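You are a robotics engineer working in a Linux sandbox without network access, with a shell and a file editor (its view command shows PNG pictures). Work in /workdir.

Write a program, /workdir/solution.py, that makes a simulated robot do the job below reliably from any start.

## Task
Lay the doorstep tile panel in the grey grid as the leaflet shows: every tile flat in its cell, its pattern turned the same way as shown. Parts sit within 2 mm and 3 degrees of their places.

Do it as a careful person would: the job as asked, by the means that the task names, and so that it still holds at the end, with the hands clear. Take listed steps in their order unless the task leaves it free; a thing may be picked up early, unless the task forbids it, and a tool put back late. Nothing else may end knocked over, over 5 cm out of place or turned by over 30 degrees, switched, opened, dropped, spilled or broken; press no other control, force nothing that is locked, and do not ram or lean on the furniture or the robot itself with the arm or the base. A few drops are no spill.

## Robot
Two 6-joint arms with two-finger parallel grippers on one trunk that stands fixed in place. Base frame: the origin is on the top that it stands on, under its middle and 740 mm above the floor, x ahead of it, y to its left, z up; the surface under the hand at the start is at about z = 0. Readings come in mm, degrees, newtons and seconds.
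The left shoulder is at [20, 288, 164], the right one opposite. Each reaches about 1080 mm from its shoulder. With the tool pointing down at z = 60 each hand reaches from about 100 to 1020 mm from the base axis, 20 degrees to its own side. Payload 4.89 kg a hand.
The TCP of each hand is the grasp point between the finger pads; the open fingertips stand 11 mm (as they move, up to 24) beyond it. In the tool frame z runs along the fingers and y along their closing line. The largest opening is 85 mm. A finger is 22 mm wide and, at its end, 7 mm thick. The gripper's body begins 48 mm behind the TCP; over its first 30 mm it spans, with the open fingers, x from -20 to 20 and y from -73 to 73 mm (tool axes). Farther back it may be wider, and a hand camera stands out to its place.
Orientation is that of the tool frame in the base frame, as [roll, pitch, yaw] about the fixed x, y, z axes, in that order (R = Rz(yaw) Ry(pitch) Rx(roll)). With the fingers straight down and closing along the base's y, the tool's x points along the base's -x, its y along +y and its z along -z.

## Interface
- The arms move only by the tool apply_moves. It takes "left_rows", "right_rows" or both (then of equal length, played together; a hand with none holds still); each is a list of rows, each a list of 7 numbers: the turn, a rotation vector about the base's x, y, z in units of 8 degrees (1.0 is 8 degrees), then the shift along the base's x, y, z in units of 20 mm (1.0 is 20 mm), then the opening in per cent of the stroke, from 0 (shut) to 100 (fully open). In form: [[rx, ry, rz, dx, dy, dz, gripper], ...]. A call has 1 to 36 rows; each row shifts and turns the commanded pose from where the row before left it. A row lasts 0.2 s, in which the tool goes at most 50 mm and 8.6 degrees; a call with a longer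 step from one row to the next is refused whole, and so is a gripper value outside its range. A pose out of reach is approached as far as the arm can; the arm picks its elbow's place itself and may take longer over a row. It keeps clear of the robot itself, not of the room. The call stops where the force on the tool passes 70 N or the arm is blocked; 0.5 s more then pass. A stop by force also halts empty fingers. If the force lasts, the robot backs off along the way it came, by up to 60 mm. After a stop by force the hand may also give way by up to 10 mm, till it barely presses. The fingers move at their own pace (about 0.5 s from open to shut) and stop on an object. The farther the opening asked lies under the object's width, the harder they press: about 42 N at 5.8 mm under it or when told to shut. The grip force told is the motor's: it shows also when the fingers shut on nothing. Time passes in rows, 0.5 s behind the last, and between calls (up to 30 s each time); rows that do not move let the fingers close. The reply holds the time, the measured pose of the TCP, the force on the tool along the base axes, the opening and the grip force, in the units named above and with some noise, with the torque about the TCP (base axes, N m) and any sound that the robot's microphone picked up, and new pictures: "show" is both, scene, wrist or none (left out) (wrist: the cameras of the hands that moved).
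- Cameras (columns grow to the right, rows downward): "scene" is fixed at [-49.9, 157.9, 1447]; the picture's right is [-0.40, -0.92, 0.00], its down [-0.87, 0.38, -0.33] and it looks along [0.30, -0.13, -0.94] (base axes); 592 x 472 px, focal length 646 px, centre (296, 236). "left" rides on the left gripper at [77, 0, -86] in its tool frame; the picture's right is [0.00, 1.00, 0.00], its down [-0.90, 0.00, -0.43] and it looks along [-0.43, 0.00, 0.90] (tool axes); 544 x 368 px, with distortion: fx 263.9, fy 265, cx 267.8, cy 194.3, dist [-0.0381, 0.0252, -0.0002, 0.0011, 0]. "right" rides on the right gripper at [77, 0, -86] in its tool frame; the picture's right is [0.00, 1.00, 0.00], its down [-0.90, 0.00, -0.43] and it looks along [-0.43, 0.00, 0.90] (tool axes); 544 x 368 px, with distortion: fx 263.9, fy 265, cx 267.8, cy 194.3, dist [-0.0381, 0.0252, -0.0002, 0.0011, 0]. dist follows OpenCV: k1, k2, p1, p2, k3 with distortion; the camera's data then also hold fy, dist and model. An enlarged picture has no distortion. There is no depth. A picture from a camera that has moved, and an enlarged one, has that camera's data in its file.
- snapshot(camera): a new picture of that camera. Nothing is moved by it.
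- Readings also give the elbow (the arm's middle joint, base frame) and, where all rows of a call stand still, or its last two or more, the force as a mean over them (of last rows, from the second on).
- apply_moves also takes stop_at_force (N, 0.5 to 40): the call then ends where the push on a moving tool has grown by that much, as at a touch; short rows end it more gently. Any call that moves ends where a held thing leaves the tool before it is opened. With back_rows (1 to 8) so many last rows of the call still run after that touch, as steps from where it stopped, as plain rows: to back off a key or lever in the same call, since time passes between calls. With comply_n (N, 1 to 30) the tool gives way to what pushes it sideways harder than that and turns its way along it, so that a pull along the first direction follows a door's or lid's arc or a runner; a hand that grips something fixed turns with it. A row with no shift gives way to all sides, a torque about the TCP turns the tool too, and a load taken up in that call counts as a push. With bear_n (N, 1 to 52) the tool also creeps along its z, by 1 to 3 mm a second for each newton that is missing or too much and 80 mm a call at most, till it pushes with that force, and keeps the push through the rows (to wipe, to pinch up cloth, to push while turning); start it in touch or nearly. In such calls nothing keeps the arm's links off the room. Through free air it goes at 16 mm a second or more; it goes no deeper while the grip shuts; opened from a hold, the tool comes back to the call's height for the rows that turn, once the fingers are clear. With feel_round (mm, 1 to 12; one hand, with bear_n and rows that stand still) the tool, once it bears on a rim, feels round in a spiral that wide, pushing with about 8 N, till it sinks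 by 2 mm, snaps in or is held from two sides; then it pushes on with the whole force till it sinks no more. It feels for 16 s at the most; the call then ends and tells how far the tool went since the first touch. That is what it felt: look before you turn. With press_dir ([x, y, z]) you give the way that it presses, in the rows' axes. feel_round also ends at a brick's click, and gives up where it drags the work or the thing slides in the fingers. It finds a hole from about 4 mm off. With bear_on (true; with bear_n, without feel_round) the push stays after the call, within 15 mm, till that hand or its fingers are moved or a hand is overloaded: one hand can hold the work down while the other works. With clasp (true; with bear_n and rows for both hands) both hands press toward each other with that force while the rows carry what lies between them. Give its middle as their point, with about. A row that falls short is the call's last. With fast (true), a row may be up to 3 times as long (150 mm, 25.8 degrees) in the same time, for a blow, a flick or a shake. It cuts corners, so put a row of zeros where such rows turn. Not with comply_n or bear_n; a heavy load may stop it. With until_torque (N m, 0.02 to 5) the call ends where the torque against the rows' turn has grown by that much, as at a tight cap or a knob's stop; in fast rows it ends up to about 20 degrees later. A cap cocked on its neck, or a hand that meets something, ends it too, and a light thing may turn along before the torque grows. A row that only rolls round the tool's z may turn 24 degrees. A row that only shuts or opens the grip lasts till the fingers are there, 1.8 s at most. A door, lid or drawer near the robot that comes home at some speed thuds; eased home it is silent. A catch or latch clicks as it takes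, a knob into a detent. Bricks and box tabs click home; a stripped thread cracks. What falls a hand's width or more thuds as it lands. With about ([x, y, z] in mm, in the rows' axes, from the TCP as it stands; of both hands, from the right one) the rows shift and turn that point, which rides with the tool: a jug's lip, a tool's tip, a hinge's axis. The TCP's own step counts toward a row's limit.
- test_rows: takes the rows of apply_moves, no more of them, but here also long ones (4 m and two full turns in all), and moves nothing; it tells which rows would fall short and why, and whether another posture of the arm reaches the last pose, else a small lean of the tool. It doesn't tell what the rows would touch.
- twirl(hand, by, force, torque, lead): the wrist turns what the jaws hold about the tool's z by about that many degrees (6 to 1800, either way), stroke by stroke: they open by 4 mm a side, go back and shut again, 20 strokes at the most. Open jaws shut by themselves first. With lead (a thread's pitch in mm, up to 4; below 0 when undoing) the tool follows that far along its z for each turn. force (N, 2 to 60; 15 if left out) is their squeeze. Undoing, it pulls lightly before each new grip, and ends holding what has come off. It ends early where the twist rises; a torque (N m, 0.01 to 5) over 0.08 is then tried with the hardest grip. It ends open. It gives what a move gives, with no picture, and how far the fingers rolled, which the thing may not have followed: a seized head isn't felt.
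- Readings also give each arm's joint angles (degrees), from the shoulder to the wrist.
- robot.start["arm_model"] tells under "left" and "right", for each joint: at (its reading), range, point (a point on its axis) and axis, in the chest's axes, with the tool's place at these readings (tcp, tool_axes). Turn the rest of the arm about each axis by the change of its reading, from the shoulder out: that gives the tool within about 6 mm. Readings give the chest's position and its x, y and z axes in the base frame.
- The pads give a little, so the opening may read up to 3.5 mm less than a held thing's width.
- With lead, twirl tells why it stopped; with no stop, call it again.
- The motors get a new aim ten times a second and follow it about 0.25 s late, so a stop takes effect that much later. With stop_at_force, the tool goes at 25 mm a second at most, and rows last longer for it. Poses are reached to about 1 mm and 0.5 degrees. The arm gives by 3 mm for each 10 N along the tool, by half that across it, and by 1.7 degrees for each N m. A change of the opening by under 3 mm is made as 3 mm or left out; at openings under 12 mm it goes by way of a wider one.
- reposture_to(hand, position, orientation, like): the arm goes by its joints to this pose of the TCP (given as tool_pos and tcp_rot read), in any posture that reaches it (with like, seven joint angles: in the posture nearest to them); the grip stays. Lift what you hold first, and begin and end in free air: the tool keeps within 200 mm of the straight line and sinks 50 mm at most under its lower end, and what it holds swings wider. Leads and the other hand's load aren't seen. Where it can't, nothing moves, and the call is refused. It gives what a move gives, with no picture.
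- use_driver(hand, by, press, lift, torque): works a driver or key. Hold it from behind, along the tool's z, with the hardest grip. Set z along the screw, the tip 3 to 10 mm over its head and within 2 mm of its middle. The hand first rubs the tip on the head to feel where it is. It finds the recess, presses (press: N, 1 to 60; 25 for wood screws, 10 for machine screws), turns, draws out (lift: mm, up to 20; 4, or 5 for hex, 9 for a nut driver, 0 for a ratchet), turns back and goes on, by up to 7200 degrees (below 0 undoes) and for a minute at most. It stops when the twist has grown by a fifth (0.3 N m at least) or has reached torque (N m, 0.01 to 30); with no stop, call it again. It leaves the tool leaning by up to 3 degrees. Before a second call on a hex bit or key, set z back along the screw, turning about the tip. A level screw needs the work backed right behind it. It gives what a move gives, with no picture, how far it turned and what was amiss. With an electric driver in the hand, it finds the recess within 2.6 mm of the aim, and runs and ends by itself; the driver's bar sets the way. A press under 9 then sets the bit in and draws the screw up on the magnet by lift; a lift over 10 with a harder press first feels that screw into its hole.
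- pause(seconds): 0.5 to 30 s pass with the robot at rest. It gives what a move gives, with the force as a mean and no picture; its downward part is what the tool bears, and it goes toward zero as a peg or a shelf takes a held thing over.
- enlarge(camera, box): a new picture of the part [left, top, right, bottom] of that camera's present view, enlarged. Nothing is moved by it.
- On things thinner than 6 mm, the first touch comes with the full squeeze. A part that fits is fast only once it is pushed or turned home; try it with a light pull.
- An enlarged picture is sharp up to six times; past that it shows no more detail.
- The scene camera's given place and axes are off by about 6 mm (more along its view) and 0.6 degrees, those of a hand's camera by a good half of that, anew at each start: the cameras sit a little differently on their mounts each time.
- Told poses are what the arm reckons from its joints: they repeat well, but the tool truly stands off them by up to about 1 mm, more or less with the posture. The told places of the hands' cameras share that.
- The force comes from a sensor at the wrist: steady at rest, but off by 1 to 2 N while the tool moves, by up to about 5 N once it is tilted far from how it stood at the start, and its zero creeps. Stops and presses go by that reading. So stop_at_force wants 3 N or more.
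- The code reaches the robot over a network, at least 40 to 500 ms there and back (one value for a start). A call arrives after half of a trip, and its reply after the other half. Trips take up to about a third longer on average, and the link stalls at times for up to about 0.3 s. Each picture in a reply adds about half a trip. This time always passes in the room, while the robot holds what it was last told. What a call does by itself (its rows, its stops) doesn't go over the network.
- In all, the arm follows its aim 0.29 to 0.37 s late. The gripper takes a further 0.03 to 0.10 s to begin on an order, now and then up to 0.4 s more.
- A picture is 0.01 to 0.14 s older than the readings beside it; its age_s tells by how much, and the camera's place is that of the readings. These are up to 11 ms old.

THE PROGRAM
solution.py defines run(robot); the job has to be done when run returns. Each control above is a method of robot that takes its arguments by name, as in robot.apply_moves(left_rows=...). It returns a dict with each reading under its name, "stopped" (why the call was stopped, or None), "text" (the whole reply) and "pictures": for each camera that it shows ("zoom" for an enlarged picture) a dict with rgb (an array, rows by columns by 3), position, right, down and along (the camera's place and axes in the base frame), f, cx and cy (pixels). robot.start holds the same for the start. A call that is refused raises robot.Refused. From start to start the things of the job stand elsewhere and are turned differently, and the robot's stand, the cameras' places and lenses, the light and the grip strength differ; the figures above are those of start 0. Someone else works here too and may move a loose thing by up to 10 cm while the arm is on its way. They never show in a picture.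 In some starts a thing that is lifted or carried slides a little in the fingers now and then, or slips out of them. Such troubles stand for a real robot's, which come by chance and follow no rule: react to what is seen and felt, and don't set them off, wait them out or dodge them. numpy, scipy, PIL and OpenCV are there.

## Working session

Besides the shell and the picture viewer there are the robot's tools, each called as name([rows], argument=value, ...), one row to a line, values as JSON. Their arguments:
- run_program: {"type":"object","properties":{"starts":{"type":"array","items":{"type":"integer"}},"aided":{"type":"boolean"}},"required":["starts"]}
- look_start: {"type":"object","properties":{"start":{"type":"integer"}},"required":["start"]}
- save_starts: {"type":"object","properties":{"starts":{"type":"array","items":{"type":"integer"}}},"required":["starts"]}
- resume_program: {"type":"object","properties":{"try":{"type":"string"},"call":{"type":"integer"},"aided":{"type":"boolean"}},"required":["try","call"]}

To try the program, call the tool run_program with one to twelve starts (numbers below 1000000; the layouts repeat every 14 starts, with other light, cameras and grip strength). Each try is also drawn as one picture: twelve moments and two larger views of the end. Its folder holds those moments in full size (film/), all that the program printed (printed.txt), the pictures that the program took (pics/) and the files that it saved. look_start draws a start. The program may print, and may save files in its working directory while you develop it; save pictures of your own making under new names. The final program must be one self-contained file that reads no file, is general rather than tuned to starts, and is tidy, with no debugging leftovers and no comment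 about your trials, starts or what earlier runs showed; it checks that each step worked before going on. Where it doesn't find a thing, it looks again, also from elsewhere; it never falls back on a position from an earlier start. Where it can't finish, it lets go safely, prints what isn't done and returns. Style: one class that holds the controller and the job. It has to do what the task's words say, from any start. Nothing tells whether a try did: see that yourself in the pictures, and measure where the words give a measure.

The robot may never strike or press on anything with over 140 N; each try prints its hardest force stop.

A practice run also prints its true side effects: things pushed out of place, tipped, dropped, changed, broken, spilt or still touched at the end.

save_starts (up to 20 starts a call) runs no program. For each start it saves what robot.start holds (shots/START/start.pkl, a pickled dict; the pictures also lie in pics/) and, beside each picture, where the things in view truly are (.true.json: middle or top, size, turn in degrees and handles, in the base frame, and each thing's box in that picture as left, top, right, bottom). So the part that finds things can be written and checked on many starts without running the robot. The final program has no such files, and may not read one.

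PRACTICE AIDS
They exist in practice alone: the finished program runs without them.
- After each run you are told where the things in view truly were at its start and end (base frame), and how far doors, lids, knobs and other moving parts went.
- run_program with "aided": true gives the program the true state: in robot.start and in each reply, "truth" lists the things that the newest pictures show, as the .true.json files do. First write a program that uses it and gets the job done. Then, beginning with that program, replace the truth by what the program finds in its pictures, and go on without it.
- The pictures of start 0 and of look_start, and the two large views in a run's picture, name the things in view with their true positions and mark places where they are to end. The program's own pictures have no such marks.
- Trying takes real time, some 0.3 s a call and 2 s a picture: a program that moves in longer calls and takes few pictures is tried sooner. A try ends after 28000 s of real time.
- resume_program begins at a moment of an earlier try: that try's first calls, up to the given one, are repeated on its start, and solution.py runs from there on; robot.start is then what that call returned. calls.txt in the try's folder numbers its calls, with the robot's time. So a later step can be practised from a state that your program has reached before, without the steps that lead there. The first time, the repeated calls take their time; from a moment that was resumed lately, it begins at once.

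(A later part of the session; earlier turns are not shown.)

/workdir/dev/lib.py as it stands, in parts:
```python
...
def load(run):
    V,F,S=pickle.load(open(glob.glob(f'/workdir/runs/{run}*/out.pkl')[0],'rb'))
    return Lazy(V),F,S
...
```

run_program(starts=[71], aided=true)

```text
start 71: the program ran to its end; ended at 1001 s after 697 calls; force stops 0; side effects: none; picture: runs/025_start71/film.png
truly, at the start (base frame, mm): flower tile middle [420.0, -199.0, 6.0], turned 119.0 degrees; black triangle tile middle [388.0, 170.0, 6.0], turned 119.0 degrees; black triangle tile middle [496.0, -285.0, 6.0], turned -179.0 degrees; red oblong tile middle [219.0, 366.0, 6.0], turned 121.0 degrees; green oblong tile middle [294.0, -216.0, 6.0], turned -91.0 degrees; red oblong tile middle [365.0, -477.0, 6.0], turned 92.0 degrees; green oblong tile middle [291.0, 188.0, 6.0], turned 59.0 degrees; blue fan tile middle [468.0, 78.0, 6.0], turned -59.0 degrees; blue fan tile middle [482.0, 249.0, 6.0], turned 131.0 degrees; blue fan tile middle [484.0, -16.0, 6.0], turned 11.0 degrees; sawtooth border tile middle [292.0, -355.0, 6.0], turned -89.0 degrees; sawtooth border tile middle [137.0, 202.0, 6.0], turned -137.0 degrees; leaflet middle [628.0, -68.0, 133.0], turned -90.0 degrees
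truly, at the end (base frame, mm): flower tile middle [320.0, -10.0, 12.0], turned 135.0 degrees; black triangle tile middle [343.0, 13.0, 12.0], turned 0.0 degrees; black triangle tile middle [343.0, -32.0, 12.0], turned -90.0 degrees; black triangle tile middle [298.0, -33.0, 12.0], turned -180.0 degrees; black triangle tile middle [297.0, 13.0, 12.0], turned 91.0 degrees; red oblong tile middle [383.0, -10.0, 12.0], turned 90.0 degrees; green oblong tile middle [320.0, 53.0, 12.0], turned -180.0 degrees; red oblong tile middle [257.0, -10.0, 12.0], turned 90.0 degrees; green oblong tile middle [320.0, -73.0, 12.0], turned 0.0 degrees; blue fan tile middle [257.0, -73.0, 12.0], turned -180.0 degrees; blue fan tile middle [383.0, 53.0, 12.0], turned 0.0 degrees; blue fan tile middle [383.0, -73.0, 12.0], turned -90.0 degrees; sawtooth border tile middle [320.0, 88.0, 12.0], turned 90.0 degrees; sawtooth border tile middle [320.0, -108.0, 12.0], turned -90.0 degrees
Lost hold of a tile (triangle).
```

```bash
cd /workdir/dev; R=../runs/024_start71; ls $R; ls $R/pics | head -4; cat $R/pics/$(ls $R/pics | sed -n 101p); echo; python3 - <<'E'
import glob,json,numpy as np,re
R='/workdir/runs/024_start71'
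fs=sorted(glob.glob(R+'/pics/*.json'),key=lambda f:int(f.split('/')[-1].split('_')[0]))
out=[]
for f in fs:
    j=json.load(open(f));p=np.array(j['position']);a=np.array(j['along']);t=p+a*(p[2]-15)/-a[2]
    n=f.split('/')[-1][:-5]
    out.append(f"{n.split('_')[0]}{n.split('_')[1][0]}({t[0]:.0f},{t[1]:.0f},h{p[2]:.0f})")
print(' '.join(out[38:190]))
E
```

```text
calls.txt
film
film.png
pics
printed.txt
solution.py
000_left.json
000_left.png
000_right.json
000_right.png
{"position": [263.8, -15.3, 193.0], "right": [0.7068, 0.7076, -0.0001], "down": [0.6384, -0.6376, 0.4312], "along": [0.305, -0.3048, -0.9023], "f": 658.6, "cx": 284.5, "cy": 234.1, "age_s": 0.094}
103r(347,-5,h241) 106r(318,-35,h250) 110r(346,-5,h248) 113r(316,23,h251) 122r(305,-110,h452) 123z(305,-110,h452) 124z(305,-110,h452) 125z(305,-110,h452) 128r(375,-395,h452) 129z(375,-395,h452) 131z(375,-395,h452) 135r(215,-514,h454) 136z(215,-514,h454) 137z(215,-514,h454) 141r(125,-134,h453) 142z(125,-133,h453) 146z(150,-131,h175) 155r(299,-53,h141) 156z(299,-53,h141) 160r(303,-57,h131) 161z(303,-57,h131) 168r(284,-38,h188) 169z(284,-38,h188) 180z(135,79,h174) 189r(337,-54,h141) 190z(337,-54,h141) 193r(335,-56,h131) 194z(335,-56,h131) 199r(354,-36,h188) 200z(354,-36,h188) 203z(314,9,h193) 214z(377,175,h173) 223r(338,33,h141) 224z(338,33,h141) 227r(334,37,h132) 228z(334,37,h132) 233r(353,18,h190) 234z(353,18,h190) 245z(489,-300,h172) 259r(406,-139,h241) 260z(406,-139,h241) 263z(325,-138,h246) 268l(391,-137,h293) 269z(391,-137,h293) 273z(468,-91,h297) 274z(468,-92,h297) 277z(393,-133,h302) 283z(440,-236,h185) 286z(480,-192,h190) 291z(443,-243,h168) 294z(405,-279,h172) 309z(449,-281,h176) 312z(416,-332,h181) 322r(276,8,h141) 323z(276,8,h141) 326r(272,6,h132) 327z(272,6,h132) 334r(291,26,h189) 335z(291,26,h189) 346z(417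,-206,h167) 357r(305,-24,h136) 358z(305,-24,h136) 361r(301,-26,h127) 362z(301,-26,h127) 368r(323,-6,h190) 369z(323,-6,h190) 380z(292,-222,h171) 388r(300,-72,h141) 389z(300,-72,h141) 392r(297,-73,h131) 393z(297,-73,h131) 398r(326,-73,h192) 399z(326,-73,h192) 411z(290,190,h171) 414z(244,221,h176) 425l(302,207,h212) 426z(302,207,h212) 429z(241,247,h217) 433z(288,182,h180) 436z(336,151,h185) 448l(281,170,h212) 449z(281,170,h212) 452z(344,130,h216) 456z(301,194,h196) 459z(352,162,h202) 469l(284,165,h212) 470z(284,165,h212) 473z(346,125,h217) 477z(304,185,h195) 480z(254,215,h199) 498z(271,204,h180) 501z(223,234,h185) 513l(282,220,h212) 514z(282,220,h212) 518z(219,259,h216) 522z(267,196,h181) 525z(316,164,h186) 535l(260,182,h213) 536z(260,182,h213) 539z(324,142,h217) 543z(279,206,h196) 546z(330,175,h201) 557l(264,177,h212) 558z(264,177,h212) 561z(327,138,h216) 565z(281,197,h196) 568z(230,228,h200) 583z(252,222,h180) 586z(202,253,h184) 595l(263,240,h211) 596z(263,240,h211) 599z(201,280,h216) 603z(246,214,h181) 606z(295,183,h185) 617l(241,202,h212) 618z(241,202,h212) 621z(304,162,h216) 625z(261,225,h196) 628z(311,192,h201) 642z(292,203,h203) 645z(344,171,h208) 655l(276,176,h212) 656z(276,176,h212) 659z(338,136,h216) 663z(296,197,h200) 666z(244,226,h206) 680z(331,222,h179) 683z(282,252,h184) 693l(340,238,h212) 694z(340,238,h212) 697z(278,278,h217) 701z(326,214,h181) 704z(376,183,h186) 715l(319,200,h212) 716z(319,200,h212) 719z(382,160,h217) 724z(338,224,h196) 727z(389,195,h201) 741z(368,217,h182) 744z(417,186,h187) 754l(359,202,h212) 755z(359,202,h212) 758z(422,160,h217) 763z(376,224,h178) 766z(328,254,h183) 775l(385,236,h212) 776z(385,236,h212) 779z(323,275,h216) 783z(368,211,h197) 786z(317,241,h202) 796l(386,238,h212) 797z(386,238,h212)
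```

```bash
cd /workdir/dev; ls; wc -l ?_*.py; cat a_head.py; cat c_robot.py
```

```text
a_head.py
b_vision.py
build.sh
c_robot.py
chk.py
d_see.py
e_job.py
ed.py
grids.pkl
keep
layouts.pkl
lib.py
old
p1_const.py
p2_geo.py
p3_arm.py
plan_test.py
s.py
tail.py
v.sh
x1.py
x2.py
x3.py
x4.py
x5.py
x6.py
  361 a_head.py
  250 b_vision.py
  287 c_robot.py
  227 d_see.py
  451 e_job.py
 1576 total
"""Lays the doorstep tile panel in its grey grid, step by step as on the leaflet.

The hand cameras find the grid, the leaflet and the tiles. The tiles end 3 mm
apart, so each is held by the top few millimetres of its sides, measured in the
hand, lowered into the mouth of its cell, let go and then inspected.
Lengths are in mm, angles in degrees, poses are 4 x 4 matrices.
"""
import functools
import itertools
from types import SimpleNamespace

import cv2
import numpy as np
from scipy.ndimage import gaussian_filter1d
from scipy.optimize import least_squares
from scipy.spatial.transform import Rotation

# ------------------------------------------------------------------ the robot
SIDE = {"left": 1, "right": -1}
OTHER = {"left": "right", "right": "left"}
UPPER_ARM, FOREARM, WRIST_LINK, WRIST_TO_TCP = 425.0, 392.0, 100.0, 242.0
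UPPER_ARM_OFFSET, FOREARM_OFFSET, WRIST_OFFSET = 138.0, 7.0, 134.0
STROKE, FINGER_WIDTH = 85.0, 22.0
ROW_SHIFT, ROW_TURN, MAX_ROWS = 20.0, 8.0, 36
FINGERS_DOWN = np.diag([-1.0, 1.0, -1.0, 1.0])
HIGH = 330.0  # at this height the hand passes over everything on the table

# Balls (x, y, z, radius) that wrap the camera post between the arms.
POST_BALLS = np.array(
    [(0, 0, 12, 52), (0, 0, 50, 45), (-220, 0, 920, 140)]
    + [(-0.27 * rise, 0, 100 + rise, 22) for rise in range(0, 750, 25)], float)
POST_BAR_CENTRE, POST_BAR_HALF = (-20, 0, 91), (96, 29, 12)

# ----------------------------------------------------------------- the things
THICKNESS = 12.0
TABLE_TILE_TOP = 15.5  # a tile whose top is higher than this lies on something
RIB_TOP, RIB_HEIGHT = 11.0, 5.0
CELL_FLOOR = RIB_TOP - RIB_HEIGHT
LEAFLET_WIDTH, LEAFLET_LENGTH, LEAFLET_LEAN = 420.0, 297.0, 30.0
WORK_AREA = np.array([(-75.0, -625.0), (680.0, 625.0)])
GREY_AGAINST_WOOD = np.array([-0.12, -0.22, 0.0])
BEVEL = 0.2  # by so much a tile's flat top is smaller than its outline
GLINT = 0.6  # finer detail than this along an edge is only glint
RIM = 9.0  # the width of the band around a thing that should look unlike it

# How far each coordinate of pose() may be off when a fit begins.
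ON_TABLE = (8, 8, 0.2, 15, 0.1, 0.1)
ANYHOW = (8, 8, 6, 15, 8, 8)
IN_HAND = (3, 3, 0.1, 3, 0.1, 0.1)
IN_SEAT = (1, 1, 0.1, 1, 0.05, 0.05)
GRID_NEARBY = (1.2, 1.2, 0.4, 0.3, 0.1, 0.1)
MOUNT_SPREAD = (4, 4, 4, 0.4, 0.4, 0.4)

# -------------------------------------------------------------------- the job
SURVEY_SPOTS = [(360, 110), (420, 420), (170, 540), (100, 180)]  # and their mirror images
LOOK_BACK = 65.0  # this far back along the fingers, the camera has a tile in mid-picture
FINGER_ROOM = 14.0  # the opening beyond a tile's width
SQUEEZE = 10.0  # the opening asked under a tile's width
SHALLOW_GRIP = 4.0  # how far the fingertips reach down the sides of a tile that is to be laid
TOUCH_FORCE, RUB_FORCE, DRAG_FORCE = 4.0, 6.0, 9.0
DRAG_STROKE = 24
RUB_CIRCLES = (1.5, 1.5, 2.5, 2.5, 3.5, 1.5)
LEANS = (0, 15, 30, -15, 45, -30, 55)
ATTEMPTS = 20  # actions spent on one cell in one round
FRUITLESS_ROUNDS = 3
FELT_FLAT = (-2.5, 0.1)  # where a seated tile's top is felt, from where it should be


# ------------------------------------------------------------------- geometry
def pose(x=0.0, y=0.0, z=0.0, yaw=0.0, pitch=0.0, roll=0.0):
    matrix = np.eye(4)
    matrix[:3, :3] = Rotation.from_euler("ZYX", [yaw, pitch, roll], degrees=True).as_matrix()
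    matrix[:3, 3] = x, y, z
    return matrix


def coordinates(matrix):
    """The arguments of pose() that give this matrix."""
    return np.r_[matrix[:3, 3], Rotation.from_matrix(matrix[:3, :3]).as_euler("ZYX", degrees=True)]


def tool_pose(x, y, z, yaw=0.0, lean=0.0, roll=0.0):
    """The tool pointing down, leaning about the line on which the fingers close."""
    return pose(x, y, z, yaw, lean, roll) @ FINGERS_DOWN


def place(matrix, points):
    return np.asarray(points, float) @ matrix[:3, :3].T + matrix[:3, 3]


def raised(matrix, by):
    return pose(z=by) @ matrix


def wrap(angle, period=360.0):
    return (angle + period / 2) % period - period / 2


def turn_between(start, end):
    return Rotation.from_matrix(end[:3, :3] @ start[:3, :3].T).as_rotvec(degrees=True)


def distance(start, end):
    return np.linalg.norm(end[:3, 3] - start[:3, 3])


def close(start, end, shift, turn):
    return distance(start, end) < shift and np.linalg.norm(turn_between(start, end)) < turn


def straight(start, end, step):
    """Evenly spaced poses on the short way from start to end."""
    turn, shift = turn_between(start, end), end[:3, 3] - start[:3, 3]
    count = int(max(np.linalg.norm(shift) / step, np.linalg.norm(turn) / ROW_TURN)) + 1
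    parts = np.arange(1, count + 1)[:, None] / count
    poses = np.tile(start, (count, 1, 1))
    poses[:, :3, :3] = Rotation.from_rotvec(parts * turn, degrees=True).as_matrix() @ start[:3, :3]
    poses[:, :3, 3] += parts * shift
    return poses


def finger_reach(opening):
    """How far the fingertips stand beyond the TCP; they swing on a link."""
    return np.sqrt(57.05 ** 2 - (opening / 2 - 5) ** 2) - 32.7


def fingertip_height(tool, opening):
    """The height of the fingertips' lowest corner."""
    corners = np.c_[rectangle(FINGER_WIDTH, opening + 14), np.full(4, finger_reach(opening))]
    return place(tool, corners)[:, 2].min()


def hand_balls(opening):
    """Balls in the tool frame that wrap fingers (the first ten), palm, camera and wrist."""
    tip, knuckle = finger_reach(opening), 42 + 0.15 * opening
    finger = [(opening / 2 + 4, tip - 10, 11), (opening / 2 + 7, tip - 28, 13),
              (opening / 2 + 13, -22, 18), (knuckle, -48, 19), (knuckle, -74, 19)]
    balls = [(0, side * y, z, radius) for y, z, radius in finger for side in (1, -1)]
    balls += [(0, 0, -68, 30), (82, 0, -92, 21), (55, 0, -105, 10), (-46, 0, -95, 25)]
    balls += [(0, 0, z, 42) for z in range(-105, -270, -32)]
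    return np.array(balls, float)


def carried(poses, balls):
    """Balls that ride on the tool, at each of its poses."""
    centres = np.einsum("nij,bj->nbi", poses[:, :3, :3], balls[:, :3]) + poses[:, None, :3, 3]
    return np.concatenate([centres, np.broadcast_to(balls[:, 3:], (*centres.shape[:2], 1))], -1)


def ball_gaps(balls, others):
    """For each pose, the least gap between its balls and the others."""
    a, b = balls[..., :3], others[..., :3]
    squared = ((a ** 2).sum(-1)[..., :, None] + (b ** 2).sum(-1)[..., None, :]
               - 2 * a @ np.swapaxes(b, -1, -2))
    gaps = np.sqrt(np.maximum(squared, 0)) - balls[..., :, None, 3] - others[..., None, :, 3]
    return gaps.min((-1, -2))


def box_gaps(balls, box, half):
    """For each pose, the least gap between its balls and a box."""
    outside = np.abs(place(np.linalg.inv(box), balls[..., :3])) - half
    return (np.linalg.norm(np.maximum(outside, 0), axis=-1) - balls[..., 3]).min(-1)


def behind_balls(eye, points, balls):
    """Which points the balls hide from the eye."""
    rays = points - eye
    length = np.linalg.norm(rays, axis=-1, keepdims=True)
    centres = balls[:, :3] - eye
    ahead = (rays / length) @ centres.T
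    nearest = np.clip(ahead, 0, length)
    return ((centres ** 2).sum(-1) - 2 * ahead * nearest + nearest ** 2 < balls[:, 3] ** 2).any(-1)


def behind_solid(eye, points, frame, faces):
    """Which points a convex solid hides; a face is (outward normal, offset) in its frame."""
    to_frame = np.linalg.inv(frame)
    eye = place(to_frame, eye)
    room = faces[:, 3] - faces[:, :3] @ eye
    rate = (place(to_frame, points) - eye) @ faces[:, :3].T
    crossing = room / np.where(abs(rate) < 1e-9, 1e-9, rate)
    enters = np.where(rate <= -1e-9, crossing, 0).max(-1)
    return enters < np.where(rate > -1e-9, crossing, 1).min(-1).clip(max=1)


def box_faces(half):
    return np.c_[np.r_[np.eye(3), -np.eye(3)], np.r_[half, half]]


# ------------------------------------------------- the tiles and their cells
def rectangle(length, width):
    return np.array([(1, 1), (-1, 1), (-1, -1), (1, -1)]) * (length / 2, width / 2)


def disc(x, y, radius):
    angles = np.radians(np.arange(0, 360, 7.5))
    return np.c_[np.cos(angles), np.sin(angles)] * radius + (x, y)


def side_faces(polygon):
    """The sides of a convex, anticlockwise polygon as (outward normal, offset)."""
    along = np.roll(polygon, -1, 0) - polygon
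    normals = np.c_[along[:, 1], -along[:, 0]] / np.linalg.norm(along, axis=1)[:, None]
    return np.c_[normals, np.zeros(len(polygon)), (normals * polygon).sum(1)]


def signed_depth(faces, points):
    """How far points lie inside a polygon's sides (below 0: outside)."""
    sides = faces[faces[:, 2] == 0]
    return (sides[:, 3] - points[..., :2] @ sides[:, :2].T).min(-1)


def paint_at(layers, points):
    paint = np.full(points.shape[:-1], "", "U5")
    inside = signed_depth(side_faces(layers[0][1]), points) > 0
    for colour, polygon in layers:
        paint[inside & (signed_depth(side_faces(polygon), points) > 0)] = colour
    return paint


def edge_marks(layers, spacing):
    """Points on the outline and the pattern's edges, with normals and the colour they leave."""
    points, normals, colours = [], [], []
    for index, (_, polygon) in enumerate(layers):
        lengths = np.linalg.norm(np.roll(polygon, -1, 0) - polygon, axis=1)
        starts = np.r_[0, np.cumsum(lengths)]
        for run in np.arange(spacing / 2, starts[-1], spacing):
            side = np.searchsorted(starts, run) - 1
            normal = side_faces(polygon)[side, :2]
            tangent = np.array([-normal[1], normal[0]])
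            point = polygon[side] + (run - starts[side]) * tangent
            normal = normal if index == 0 else -normal
            beside = point + np.outer((-spacing / 2, 0, spacing / 2), tangent)
            before, after = (set(paint_at(layers, beside + way * normal)) for way in (-1.2, 1.2))
            if len(before) == len(after) == 1 and before != after and before != {""} \
                    and (index == 0 or after != {""}):
                points.append([*point, 0])
                normals.append([*normal, 0])
                colours += before
    return np.array(points), np.array(normals), np.array(colours)


def flat_shape(layers, period, grips=(), thickness=THICKNESS, spacing=2.5, bevel=BEVEL):
    """A prism whose top, at z = 0, is painted in layers; the first layer is its outline.

    It looks the same again after turning by the period. A grip is the yaw of a tool
    that holds it by two opposite sides.
    """
    layers = [(colour, np.array(polygon, float)) for colour, polygon in layers]
    outline = layers[0][1]
    points, normals, leaves = edge_marks(layers, spacing)
    length, width = np.ptp(outline, axis=0)
    return SimpleNamespace(
        layers=layers, colours=list(dict.fromkeys(colour for colour, _ in layers)),
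        corners=np.c_[outline, np.zeros(len(outline))], length=length, width=width,
        radius=np.linalg.norm(outline, axis=1).max(), period=period, grips=grips,
        faces=np.r_[side_faces(outline), [(0, 0, 1, 0), (0, 0, -1, thickness)]],
        points=points, normals=normals, leaves=leaves, spacing=spacing, bevel=bevel)


TWO_WAYS, FOUR_WAYS = (0, 180), (0, 90, 180, 270)
PETALS = [("blue", disc(x, y, 9.65)) for x, y in rectangle(22.6, 22.6)]
TEETH = [("black", [(x - 13.75, -12.5), (x + 13.75, -12.5), (x, 10)]) for x in np.arange(-2.5, 3) * 27.5]
SHAPES = {
    "triangle": flat_shape([("black", [(-26.08, -13.04), (26.08, -13.04), (0, 13.04)])], 360, TWO_WAYS),
    "flower": flat_shape([("cream", rectangle(56.4, 56.4)), *PETALS, ("cream", disc(0, 0, 7.8)),
                          ("red", disc(0, 0, 5.15))], 90, FOUR_WAYS),
    "green oblong": flat_shape([("green", rectangle(81, 39))], 180, TWO_WAYS),
    "red oblong": flat_shape([("red", rectangle(81, 39))], 180, TWO_WAYS),
    "sawtooth": flat_shape([("cream", rectangle(165, 25)), *TEETH], 360, TWO_WAYS),
    "fan": flat_shape([("cream", rectangle(39, 39)), ("blue", disc(19.5, 19.5, 34.3)),
                       ("cream", disc(19.5, 19.5, 22.6)), ("red", disc(19.5, 19.5, 14.8))], 360, FOUR_WAYS),
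    "grid": flat_shape([("grey", rectangle(242.4, 186.8)), ("floor", rectangle(224, 168))], 180,
                       thickness=RIB_TOP, spacing=6.0, bevel=0.0),
}
TILES = [kind for kind in SHAPES if kind != "grid"]
GRID, GRID_LUGS = SHAPES["grid"], side_faces(rectangle(290, 26))

# The leaflet's order: (tile, its top's pose over the middle of the grid's upper face).
SEATED = THICKNESS - RIB_HEIGHT
PANEL = (
    [("triangle", pose(yaw=yaw) @ pose(0, 44.24, SEATED)) for yaw in (45, 135, 225, 315)]
    + [("flower", pose(0, 0, SEATED, 45))]
    + [("green oblong", pose(yaw=yaw) @ pose(0, 63, SEATED)) for yaw in (90, 270)]
    + [("red oblong", pose(yaw=yaw) @ pose(0, 63, SEATED)) for yaw in (0, 180)]
    + [("sawtooth", pose(yaw=yaw) @ pose(0, 98, SEATED)) for yaw in (90, 270)]
    + [("fan", pose(yaw=yaw) @ pose(63, 63, SEATED)) for yaw in (0, 90, 180, 270)])


def panel_shape(laid):
    """The grid with the laid tiles, whose edges are clearer than its own unless they are black."""
    tiles = [(SHAPES[tile.kind], tile.cell) for tile in laid if tile.kind != "triangle"]
    marks = [(GRID.points, GRID.normals, GRID.leaves)]
    marks += [(place(cell, shape.points[::3]), shape.normals[::3] @ cell[:3, :3].T, shape.leaves[::3])
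              for shape, cell in tiles]
    points, normals, leaves = map(np.concatenate, zip(*marks))
    return SimpleNamespace(**{**vars(GRID), "points": points, "normals": normals, "leaves": leaves, "spacing": 4})


def around(frame, reach):
    return frame[:2, 3] + [[-reach], [reach]]


def same_looks(frame, period):
    return [frame @ pose(yaw=yaw) for yaw in range(0, 360, period)]


def nearest_turn(frame, like, period):
    return min(same_looks(frame, period), key=lambda turned: np.linalg.norm(turn_between(turned, like)))


def depth_in(tile, points):
    return signed_depth(SHAPES[tile.kind].faces, place(np.linalg.inv(tile.pose), points))


def tile_at(kind, frame):
    return SimpleNamespace(kind=kind, pose=frame)


def on_table(tile):
    return tile.pose[2, 3] < TABLE_TILE_TOP


def seen_at(height, view, tile):
    """The level tile at that height which would show in the same spot of the picture."""
    eye, middle = view.camera[:3, 3], tile.pose[:3, 3]
    spot = eye + (middle - eye) * (eye[2] - height) / (eye[2] - middle[2])
    return tile_at(tile.kind, pose(*spot, coordinates(tile.pose)[3]))


def alike(tile, other, shift, turn):
    turned = nearest_turn(tile.pose, other.pose, SHAPES[tile.kind].period)
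    return tile.kind == other.kind and close(turned, other.pose, shift, turn)


def collide(tile, other):
    """Whether two tiles can't both be where they are thought to be."""
< truncated lines 371-405 >
...ot.start["pictures"][hand]) for hand in SIDE}
        self.nominal_mount = {hand: np.linalg.inv(self.tool(hand)) @ self.lens[hand].told for hand in SIDE}
        self.mount_error = {hand: np.eye(4) for hand in SIDE}
        self.opening = {hand: STROKE for hand in SIDE}
        self.held = {hand: None for hand in SIDE}
        self.wood, self.grid = {}, {}  # as each hand's camera sees them
        self.leaflet = self.site = self.last_seen = None
        self.loose, self.laid = [], []
        self.shunned = []  # ways of holding a tile that didn't get it into the present cell
        self.random = np.random.default_rng(0)

    # ---------------------------------------------------------- arm model
    def tool(self, hand):
        roll, pitch, yaw = self.reading[hand + "_tcp_rot"]
        return pose(*self.reading[hand + "_tool_pos"], yaw, pitch, roll)

    def width(self, hand):
        return min(self.reading[hand + "_grip_width"], STROKE)

    def posture(self, hand, poses, opening=STROKE):
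        """Joint angles and wrapping balls of an arm (elbow up) for each tool pose."""
        side, base = SIDE[hand], self.base[hand]
        poses = np.asarray(poses).reshape(-1, 4, 4)
        up = np.array([0.0, 0.0, 1.0])
        along = poses[:, :3, 2]
        centre = poses[:, :3, 3] - WRIST_TO_TCP * along - base
        radius = np.hypot(centre[:, 0], centre[:, 1])
        swing = np.arctan2(centre[:, 1], centre[:, 0]) + side * np.arcsin(
            np.minimum(WRIST_OFFSET / radius, 1))
        ahead = np.stack([np.cos(swing), np.sin(swing), 0 * swing], -1)
        inward = -side * np.cross(up, ahead)
        link = -side * np.cross(along, inward)
        link /= np.linalg.norm(link, axis=-1, keepdims=True)
        wrist = centre - WRIST_LINK * link
        out, high = (wrist * ahead).sum(-1), wrist[:, 2]
        bend = (out ** 2 + high ** 2 - UPPER_ARM ** 2 - FOREARM ** 2) / (2 * UPPER_ARM * FOREARM)
        elbow = np.arccos(np.clip(bend, -1, 1))
        shoulder = np.arctan2(out, high) - np.arctan2(
            FOREARM * np.sin(elbow), UPPER_ARM + FOREARM * np.cos(elbow))
        joints = np.degrees(np.stack([
            -side * swing, shoulder, elbow,
            shoulder + elbow + np.arctan2(link[:, 2], (link * ahead).sum(-1)),
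            np.arccos(np.clip((along * inward).sum(-1), -1, 1)),
            -side * np.arctan2((link * poses[:, :3, 1]).sum(-1), -(link * poses[:, :3, 0]).sum(-1)),
        ], -1))
        low, top = self.joint_range[hand].T
        angles_left = np.c_[joints - low - 3, top - 3 - joints, joints[:, 2] - 14, 70 - abs(joints[:, 4] - 90)]
        slack = np.minimum(3 * angles_left.min(1), radius - WRIST_OFFSET - 15)

        def chain(start, end, count, size):
            points = np.stack([start + t * (end - start) for t in np.linspace(0, 1, count)], 1)
            return np.concatenate([base + points, np.full((len(poses), count, 1), size)], -1)

        knee = UPPER_ARM * (np.sin(shoulder)[:, None] * ahead + np.cos(shoulder)[:, None] * up)
        wrist_root = wrist - (WRIST_OFFSET - FOREARM_OFFSET) * inward
        arm = SimpleNamespace(
            joints=joints, slack=np.where(slack > -9, slack, -np.inf),
            shoulder=chain(40 * inward, 158 * inward, 4, 61),
            upper=chain(UPPER_ARM_OFFSET * inward, UPPER_ARM_OFFSET * inward + knee, 11, 52),
            elbow=chain(knee + 20 * inward, knee + 147 * inward, 4, 58),
            forearm=chain(knee + FOREARM_OFFSET * inward, wrist_root - 20 * inward, 10, 43),
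            wrist=np.concatenate([chain(wrist_root, wrist - 35 * inward, 3, 42),
                                  chain(wrist - 10 * link, wrist + 62 * link, 3, 42)], 1),
            hand=carried(poses, hand_balls(opening)))
        arm.links = np.concatenate([arm.shoulder, arm.upper, arm.elbow, arm.forearm, arm.wrist], 1)
        return arm

    def pedestal(self, hand):
        x, y, _ = self.base[hand]
        rings = [(5, 76), (45, 78), (75, 76), (105, 70), (140, 62), (180, 61)]
        return np.array([(x, y, z, radius) for z, radius in rings])

    def arm_balls(self, hand, tool):
        arm = self.posture(hand, tool)
        return np.concatenate([self.pedestal(hand), arm.links[0], arm.hand[0]])

    def boxes(self):
        """The post's bar, and the leaflet with its stand (or wherever they might be)."""
        bar = pose(*POST_BAR_CENTRE), POST_BAR_HALF
        if self.leaflet is None:
            return [bar, (pose(600, 0, 140), (200, 500, 140))]
        middle = self.leaflet @ pose(LEAFLET_LENGTH / 2, 0, -85)
        return [bar, (middle, (LEAFLET_LENGTH / 2 + 3, LEAFLET_WIDTH / 2, 85))]

    def clearance(self, hand, poses, opening, other_tool=None):
        """For each pose, the room to spare beyond the safety margins (below 0: unsafe)."""
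        arm = self.posture(hand, poses, opening)
        end = np.concatenate([arm.wrist, arm.hand], 1)
        moving = np.concatenate([arm.links, arm.hand], 1)
        other = OTHER[hand]
        other_arm = self.arm_balls(other, self.tool(other) if other_tool is None else other_tool)
        gaps = [ball_gaps(end, self.pedestal(hand)) - 21, ball_gaps(end, arm.shoulder) - 16,
                ball_gaps(end, arm.upper) - 42, ball_gaps(arm.hand, arm.forearm) - 24,
                ball_gaps(moving, other_arm) - 42]
        if self.held[hand] is not None:
            load = carried(np.asarray(poses).reshape(-1, 4, 4), self.held[hand].balls)
            gaps.append(ball_gaps(load, self.pedestal(hand)))
            moving = np.concatenate([moving, load], 1)
        gaps += [ball_gaps(moving, POST_BALLS) - 8, ball_gaps(arm.links, POST_BALLS) - 30]
        gaps += [box_gaps(moving, box, half) - 8 for box, half in self.boxes()]
        if self.leaflet is not None:
            gaps.append(self.leaflet[0, 3] + 210 - (moving[..., 0] + moving[..., 3]).max(1))
        over_table = (end[..., 2] - end[..., 3])[:, 10:].min(1) - 14
        return np.min([*gaps, arm.slack, np.where(over_table > 0, np.inf, over_table)], 0)

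    # ------------------------------------------------------------- motion
    def rows(self, hand, poses):
        grip, rows = 100 * self.opening[hand] / STROKE, []
        for last, target in zip([self.tool(hand), *poses], poses):
            shift = target[:3, 3] - last[:3, 3]
            rows.append([*turn_between(last, target) / ROW_TURN, *shift / ROW_SHIFT, grip])
        return np.array(rows).tolist()

    def play(self, hand, poses, rest=2, **options):
        """Runs through the poses and rests for some rows; tells whether nothing stopped it."""
        rows = self.rows(hand, [*poses] + [poses[-1]] * rest)
        for first in range(0, len(rows), MAX_ROWS):
            options[hand + "_rows"] = rows[first:first + MAX_ROWS]
            self.reading = self.robot.apply_moves(**options)
            if self.reading["stopped"]:
                return False
        return True

    def slide(self, hand, goal, step=25.0, **options):
        return self.play(hand, straight(self.tool(hand), goal, step), **options)

    def set_opening(self, hand, opening):
        self.opening[hand] = float(np.clip(opening, 0, STROKE))
        self.play(hand, [self.tool(hand)])

    def unwound(self, hand, tool):
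        """The tool's coordinates, with the yaw counted as the wrist is wound."""
        values = coordinates(tool @ FINGERS_DOWN)
        joints = self.posture(hand, tool).joints[0]
        wound = SIDE[hand] * (joints[5] - joints[0])
        values[3] = wound + wrap(values[3] - wound)
        return values

    def detours(self, hand, start, goal):
        """Ways from start to goal as lists of coordinates, the plainest first."""
        side = SIDE[hand]
        hubs = [(330, 120), (330, 330), (220, 150), (400, 500)]
        for lift in (0, 60, 150, HIGH):
            height = min(max(start[2], goal[2]) + lift, max(start[2], goal[2], HIGH))
            ends = [np.r_[stop[:2], height, stop[3:]] for stop in (start, goal)]
            for chosen in [[]] + [[hub] for hub in hubs] + list(itertools.permutations(hubs, 2)):
                yaws = np.linspace(start[3], goal[3], len(chosen) + 2)[1:]
                vias = [np.array([x, side * y, height, yaw, 0, 0]) for (x, y), yaw in zip(chosen, yaws)]
                yield [start, *vias, goal]
                yield [start, ends[0], *vias, ends[1], goal]
        spread = np.array([120, 120, 0, 50, 15, 0])
        for _ in range(300):
            vias = [end + spread * self.random.normal(size=6) for end in (start, goal)]
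            for via in vias:
                via[2] += self.random.uniform(0, 200)
            yield [start, *vias, goal]

    def route(self, hand, goal):
        """Poses that lead safely to the goal, or None."""
        opening = max(self.opening[hand], self.width(hand))
        allowed = min(0, self.clearance(hand, self.tool(hand), opening)[0] - 1)
        if self.clearance(hand, goal, opening)[0] < allowed:
            return None
        step, refusals = 45 if self.held[hand] is None else 30, 0
        for stops in self.detours(hand, self.unwound(hand, self.tool(hand)), self.unwound(hand, goal)):
            path = []
            for start, end in zip(stops, stops[1:]):
                change = end - start
                turn = np.hypot(abs(change[3]) + abs(change[5]), change[4])
                count = max(np.linalg.norm(change[:3]) / step, turn / ROW_TURN)
                path += list(np.linspace(start, end, int(np.ceil(count)) + 1)[1:])
            poses = np.array([tool_pose(*values) for values in path] or [goal])
            winding = np.diff(self.posture(hand, [self.tool(hand), *poses]).joints[:, 5])
            if abs(winding).max() < 90 and self.clearance(hand, poses, opening).min() >= allowed:
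                if self.in_reach(hand, poses):
                    return poses
                refusals += 1
                if refusals == 4:
                    break
        return None

    def in_reach(self, hand, poses):
        """Whether the robot's own guard lets the tool through these poses."""
        poses = poses[::-1][::len(poses) // MAX_ROWS + 1][::-1]
        try:
            reply = self.robot.test_rows(**{hand + "_rows": self.rows(hand, poses)})
        except self.robot.Refused:
            return False
        return "fall short" not in reply["text"]

    def go(self, hand, goal):
        """Moves along a safe route; tells whether the tool arrived."""
        poses = self.route(hand, goal)
        if poses is None:
            return False
        self.play(hand, poses)
        return close(self.tool(hand), goal, 4, 2)

    def parking(self, hand):
        side = SIDE[hand]
        return tool_pose(*self.base[hand][:2] + (380, side * 190), HIGH, side * 45)

    def parked(self, hand):
        return close(self.tool(hand), self.parking(hand), 10, 5)

    def by_turn(self, hand, tools):
        """The tool poses in the order of how little the wrist has to turn."""
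        here = self.unwound(hand, self.tool(hand))[3]
        return sorted(tools, key=lambda tool: abs(self.unwound(hand, tool)[3] - here))

    def park(self, hand):
        return self.parked(hand) or self.go(hand, self.parking(hand))

    def rise(self, hand):
        tool = self.tool(hand)
        self.slide(hand, raised(tool, max(HIGH - tool[2, 3], 0)))

    # ------------------------------------------------------------ cameras
    def furnish(self, view, hand, tool):
        """Tells a view where its camera stands and what may be in its way."""
        width, other = self.width(hand), OTHER[hand]
        arm = self.posture(hand, tool, width)
        view.hand, view.tool, view.camera = hand, tool, view.told @ self.mount_error[hand]
        view.blockers = np.concatenate([arm.links[0], arm.hand[0, 4:11], self.pedestal(hand), POST_BALLS,
                                        self.arm_balls(other, self.tool(other))])
        fingers = [(tool @ pose(0, side * (width / 2 + 7), finger_reach(width) - 25), (12.5, 8, 26))
                   for side in (1, -1)]
        boxes = fingers + self.boxes()[:2 if self.leaflet is not None else 1]
        view.solids = [(box, box_faces(half)) for box, half in boxes]
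        view.tiles = [tile_at(tile.kind, raised(tile.pose, -1.5)) for tile in self.laid]
        return view

    def look(self, hand, box=None):
        if box is None:
            reply = self.robot.snapshot(camera=hand)
        else:
            reply = self.robot.enlarge(camera=hand, box=[float(side) for side in box])
        return self.furnish(camera_view(*reply["pictures"].values()), hand, self.tool(hand))

    def aimed(self, hand, target, reach, yaw, lean):
        """The tool pose that shows the target above the fingers, from that far."""
        tool = tool_pose(0, 0, 0, yaw, lean)
        tool[:3, 3] = target - place(tool @ self.nominal_mount[hand], (0, -0.12 * reach, reach))
        return tool

    def look_closely(self, hand, kind, frame, margin):
        """An enlarged picture of the place where a tile should be."""
        view = self.imagined(hand, self.tool(hand))
        corners = np.r_[SHAPES[kind].corners, SHAPES[kind].corners - (0, 0, THICKNESS)]
        pixels = project(view.camera, view, place(frame, corners))
        size = np.array(view.image.shape[1::-1])
        border = margin * view.focal[0] / distance(view.camera, frame)
        half = ((np.ptp(pixels, axis=0) / 2 + border) / size).max() * size
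        if half[0] > 0.4 * size[0]:
            return self.look(hand)
        middle = np.clip((pixels.min(0) + pixels.max(0)) / 2, half, size - half)
        return self.look(hand, [*np.floor(middle - half).clip(0), *np.floor(middle + half)])

    def imagined(self, hand, tool):
        """The view that the camera would have with the tool at that pose."""
        view = SimpleNamespace(**{**vars(self.lens[hand]), "told": tool @ self.nominal_mount[hand]})
        return self.furnish(view, hand, tool)

    def peer(self, hand, target, reach, radius, chance=0.0):
        """Moves the camera to where it sees most around the target; tells whether it could."""
        spots = np.r_[disc(*target[:2], radius)[::2], disc(*target[:2], radius / 2)[::2]]
        spots = np.c_[spots, np.full(len(spots), target[2])]
        here, options = self.unwound(hand, self.tool(hand)), []
        self.park(OTHER[hand])
        for yaw, lean in itertools.product(range(0, 360, 30), (-10, 5, 20)):
            tool = self.aimed(hand, np.asarray(target, float), reach, yaw, lean)
            if self.clearance(hand, tool, self.opening[hand])[0] > 0:
                share = visible(self.imagined(hand, tool), spots).mean()
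                effort = abs(self.unwound(hand, tool)[3] - here[3]) / 4000 + abs(lean - 15) / 1000
                options.append((share - effort + chance * self.random.random(), tool))
        options.sort(key=lambda option: -option[0])
        return any(self.go(hand, tool) for _, tool in options[:6])
```

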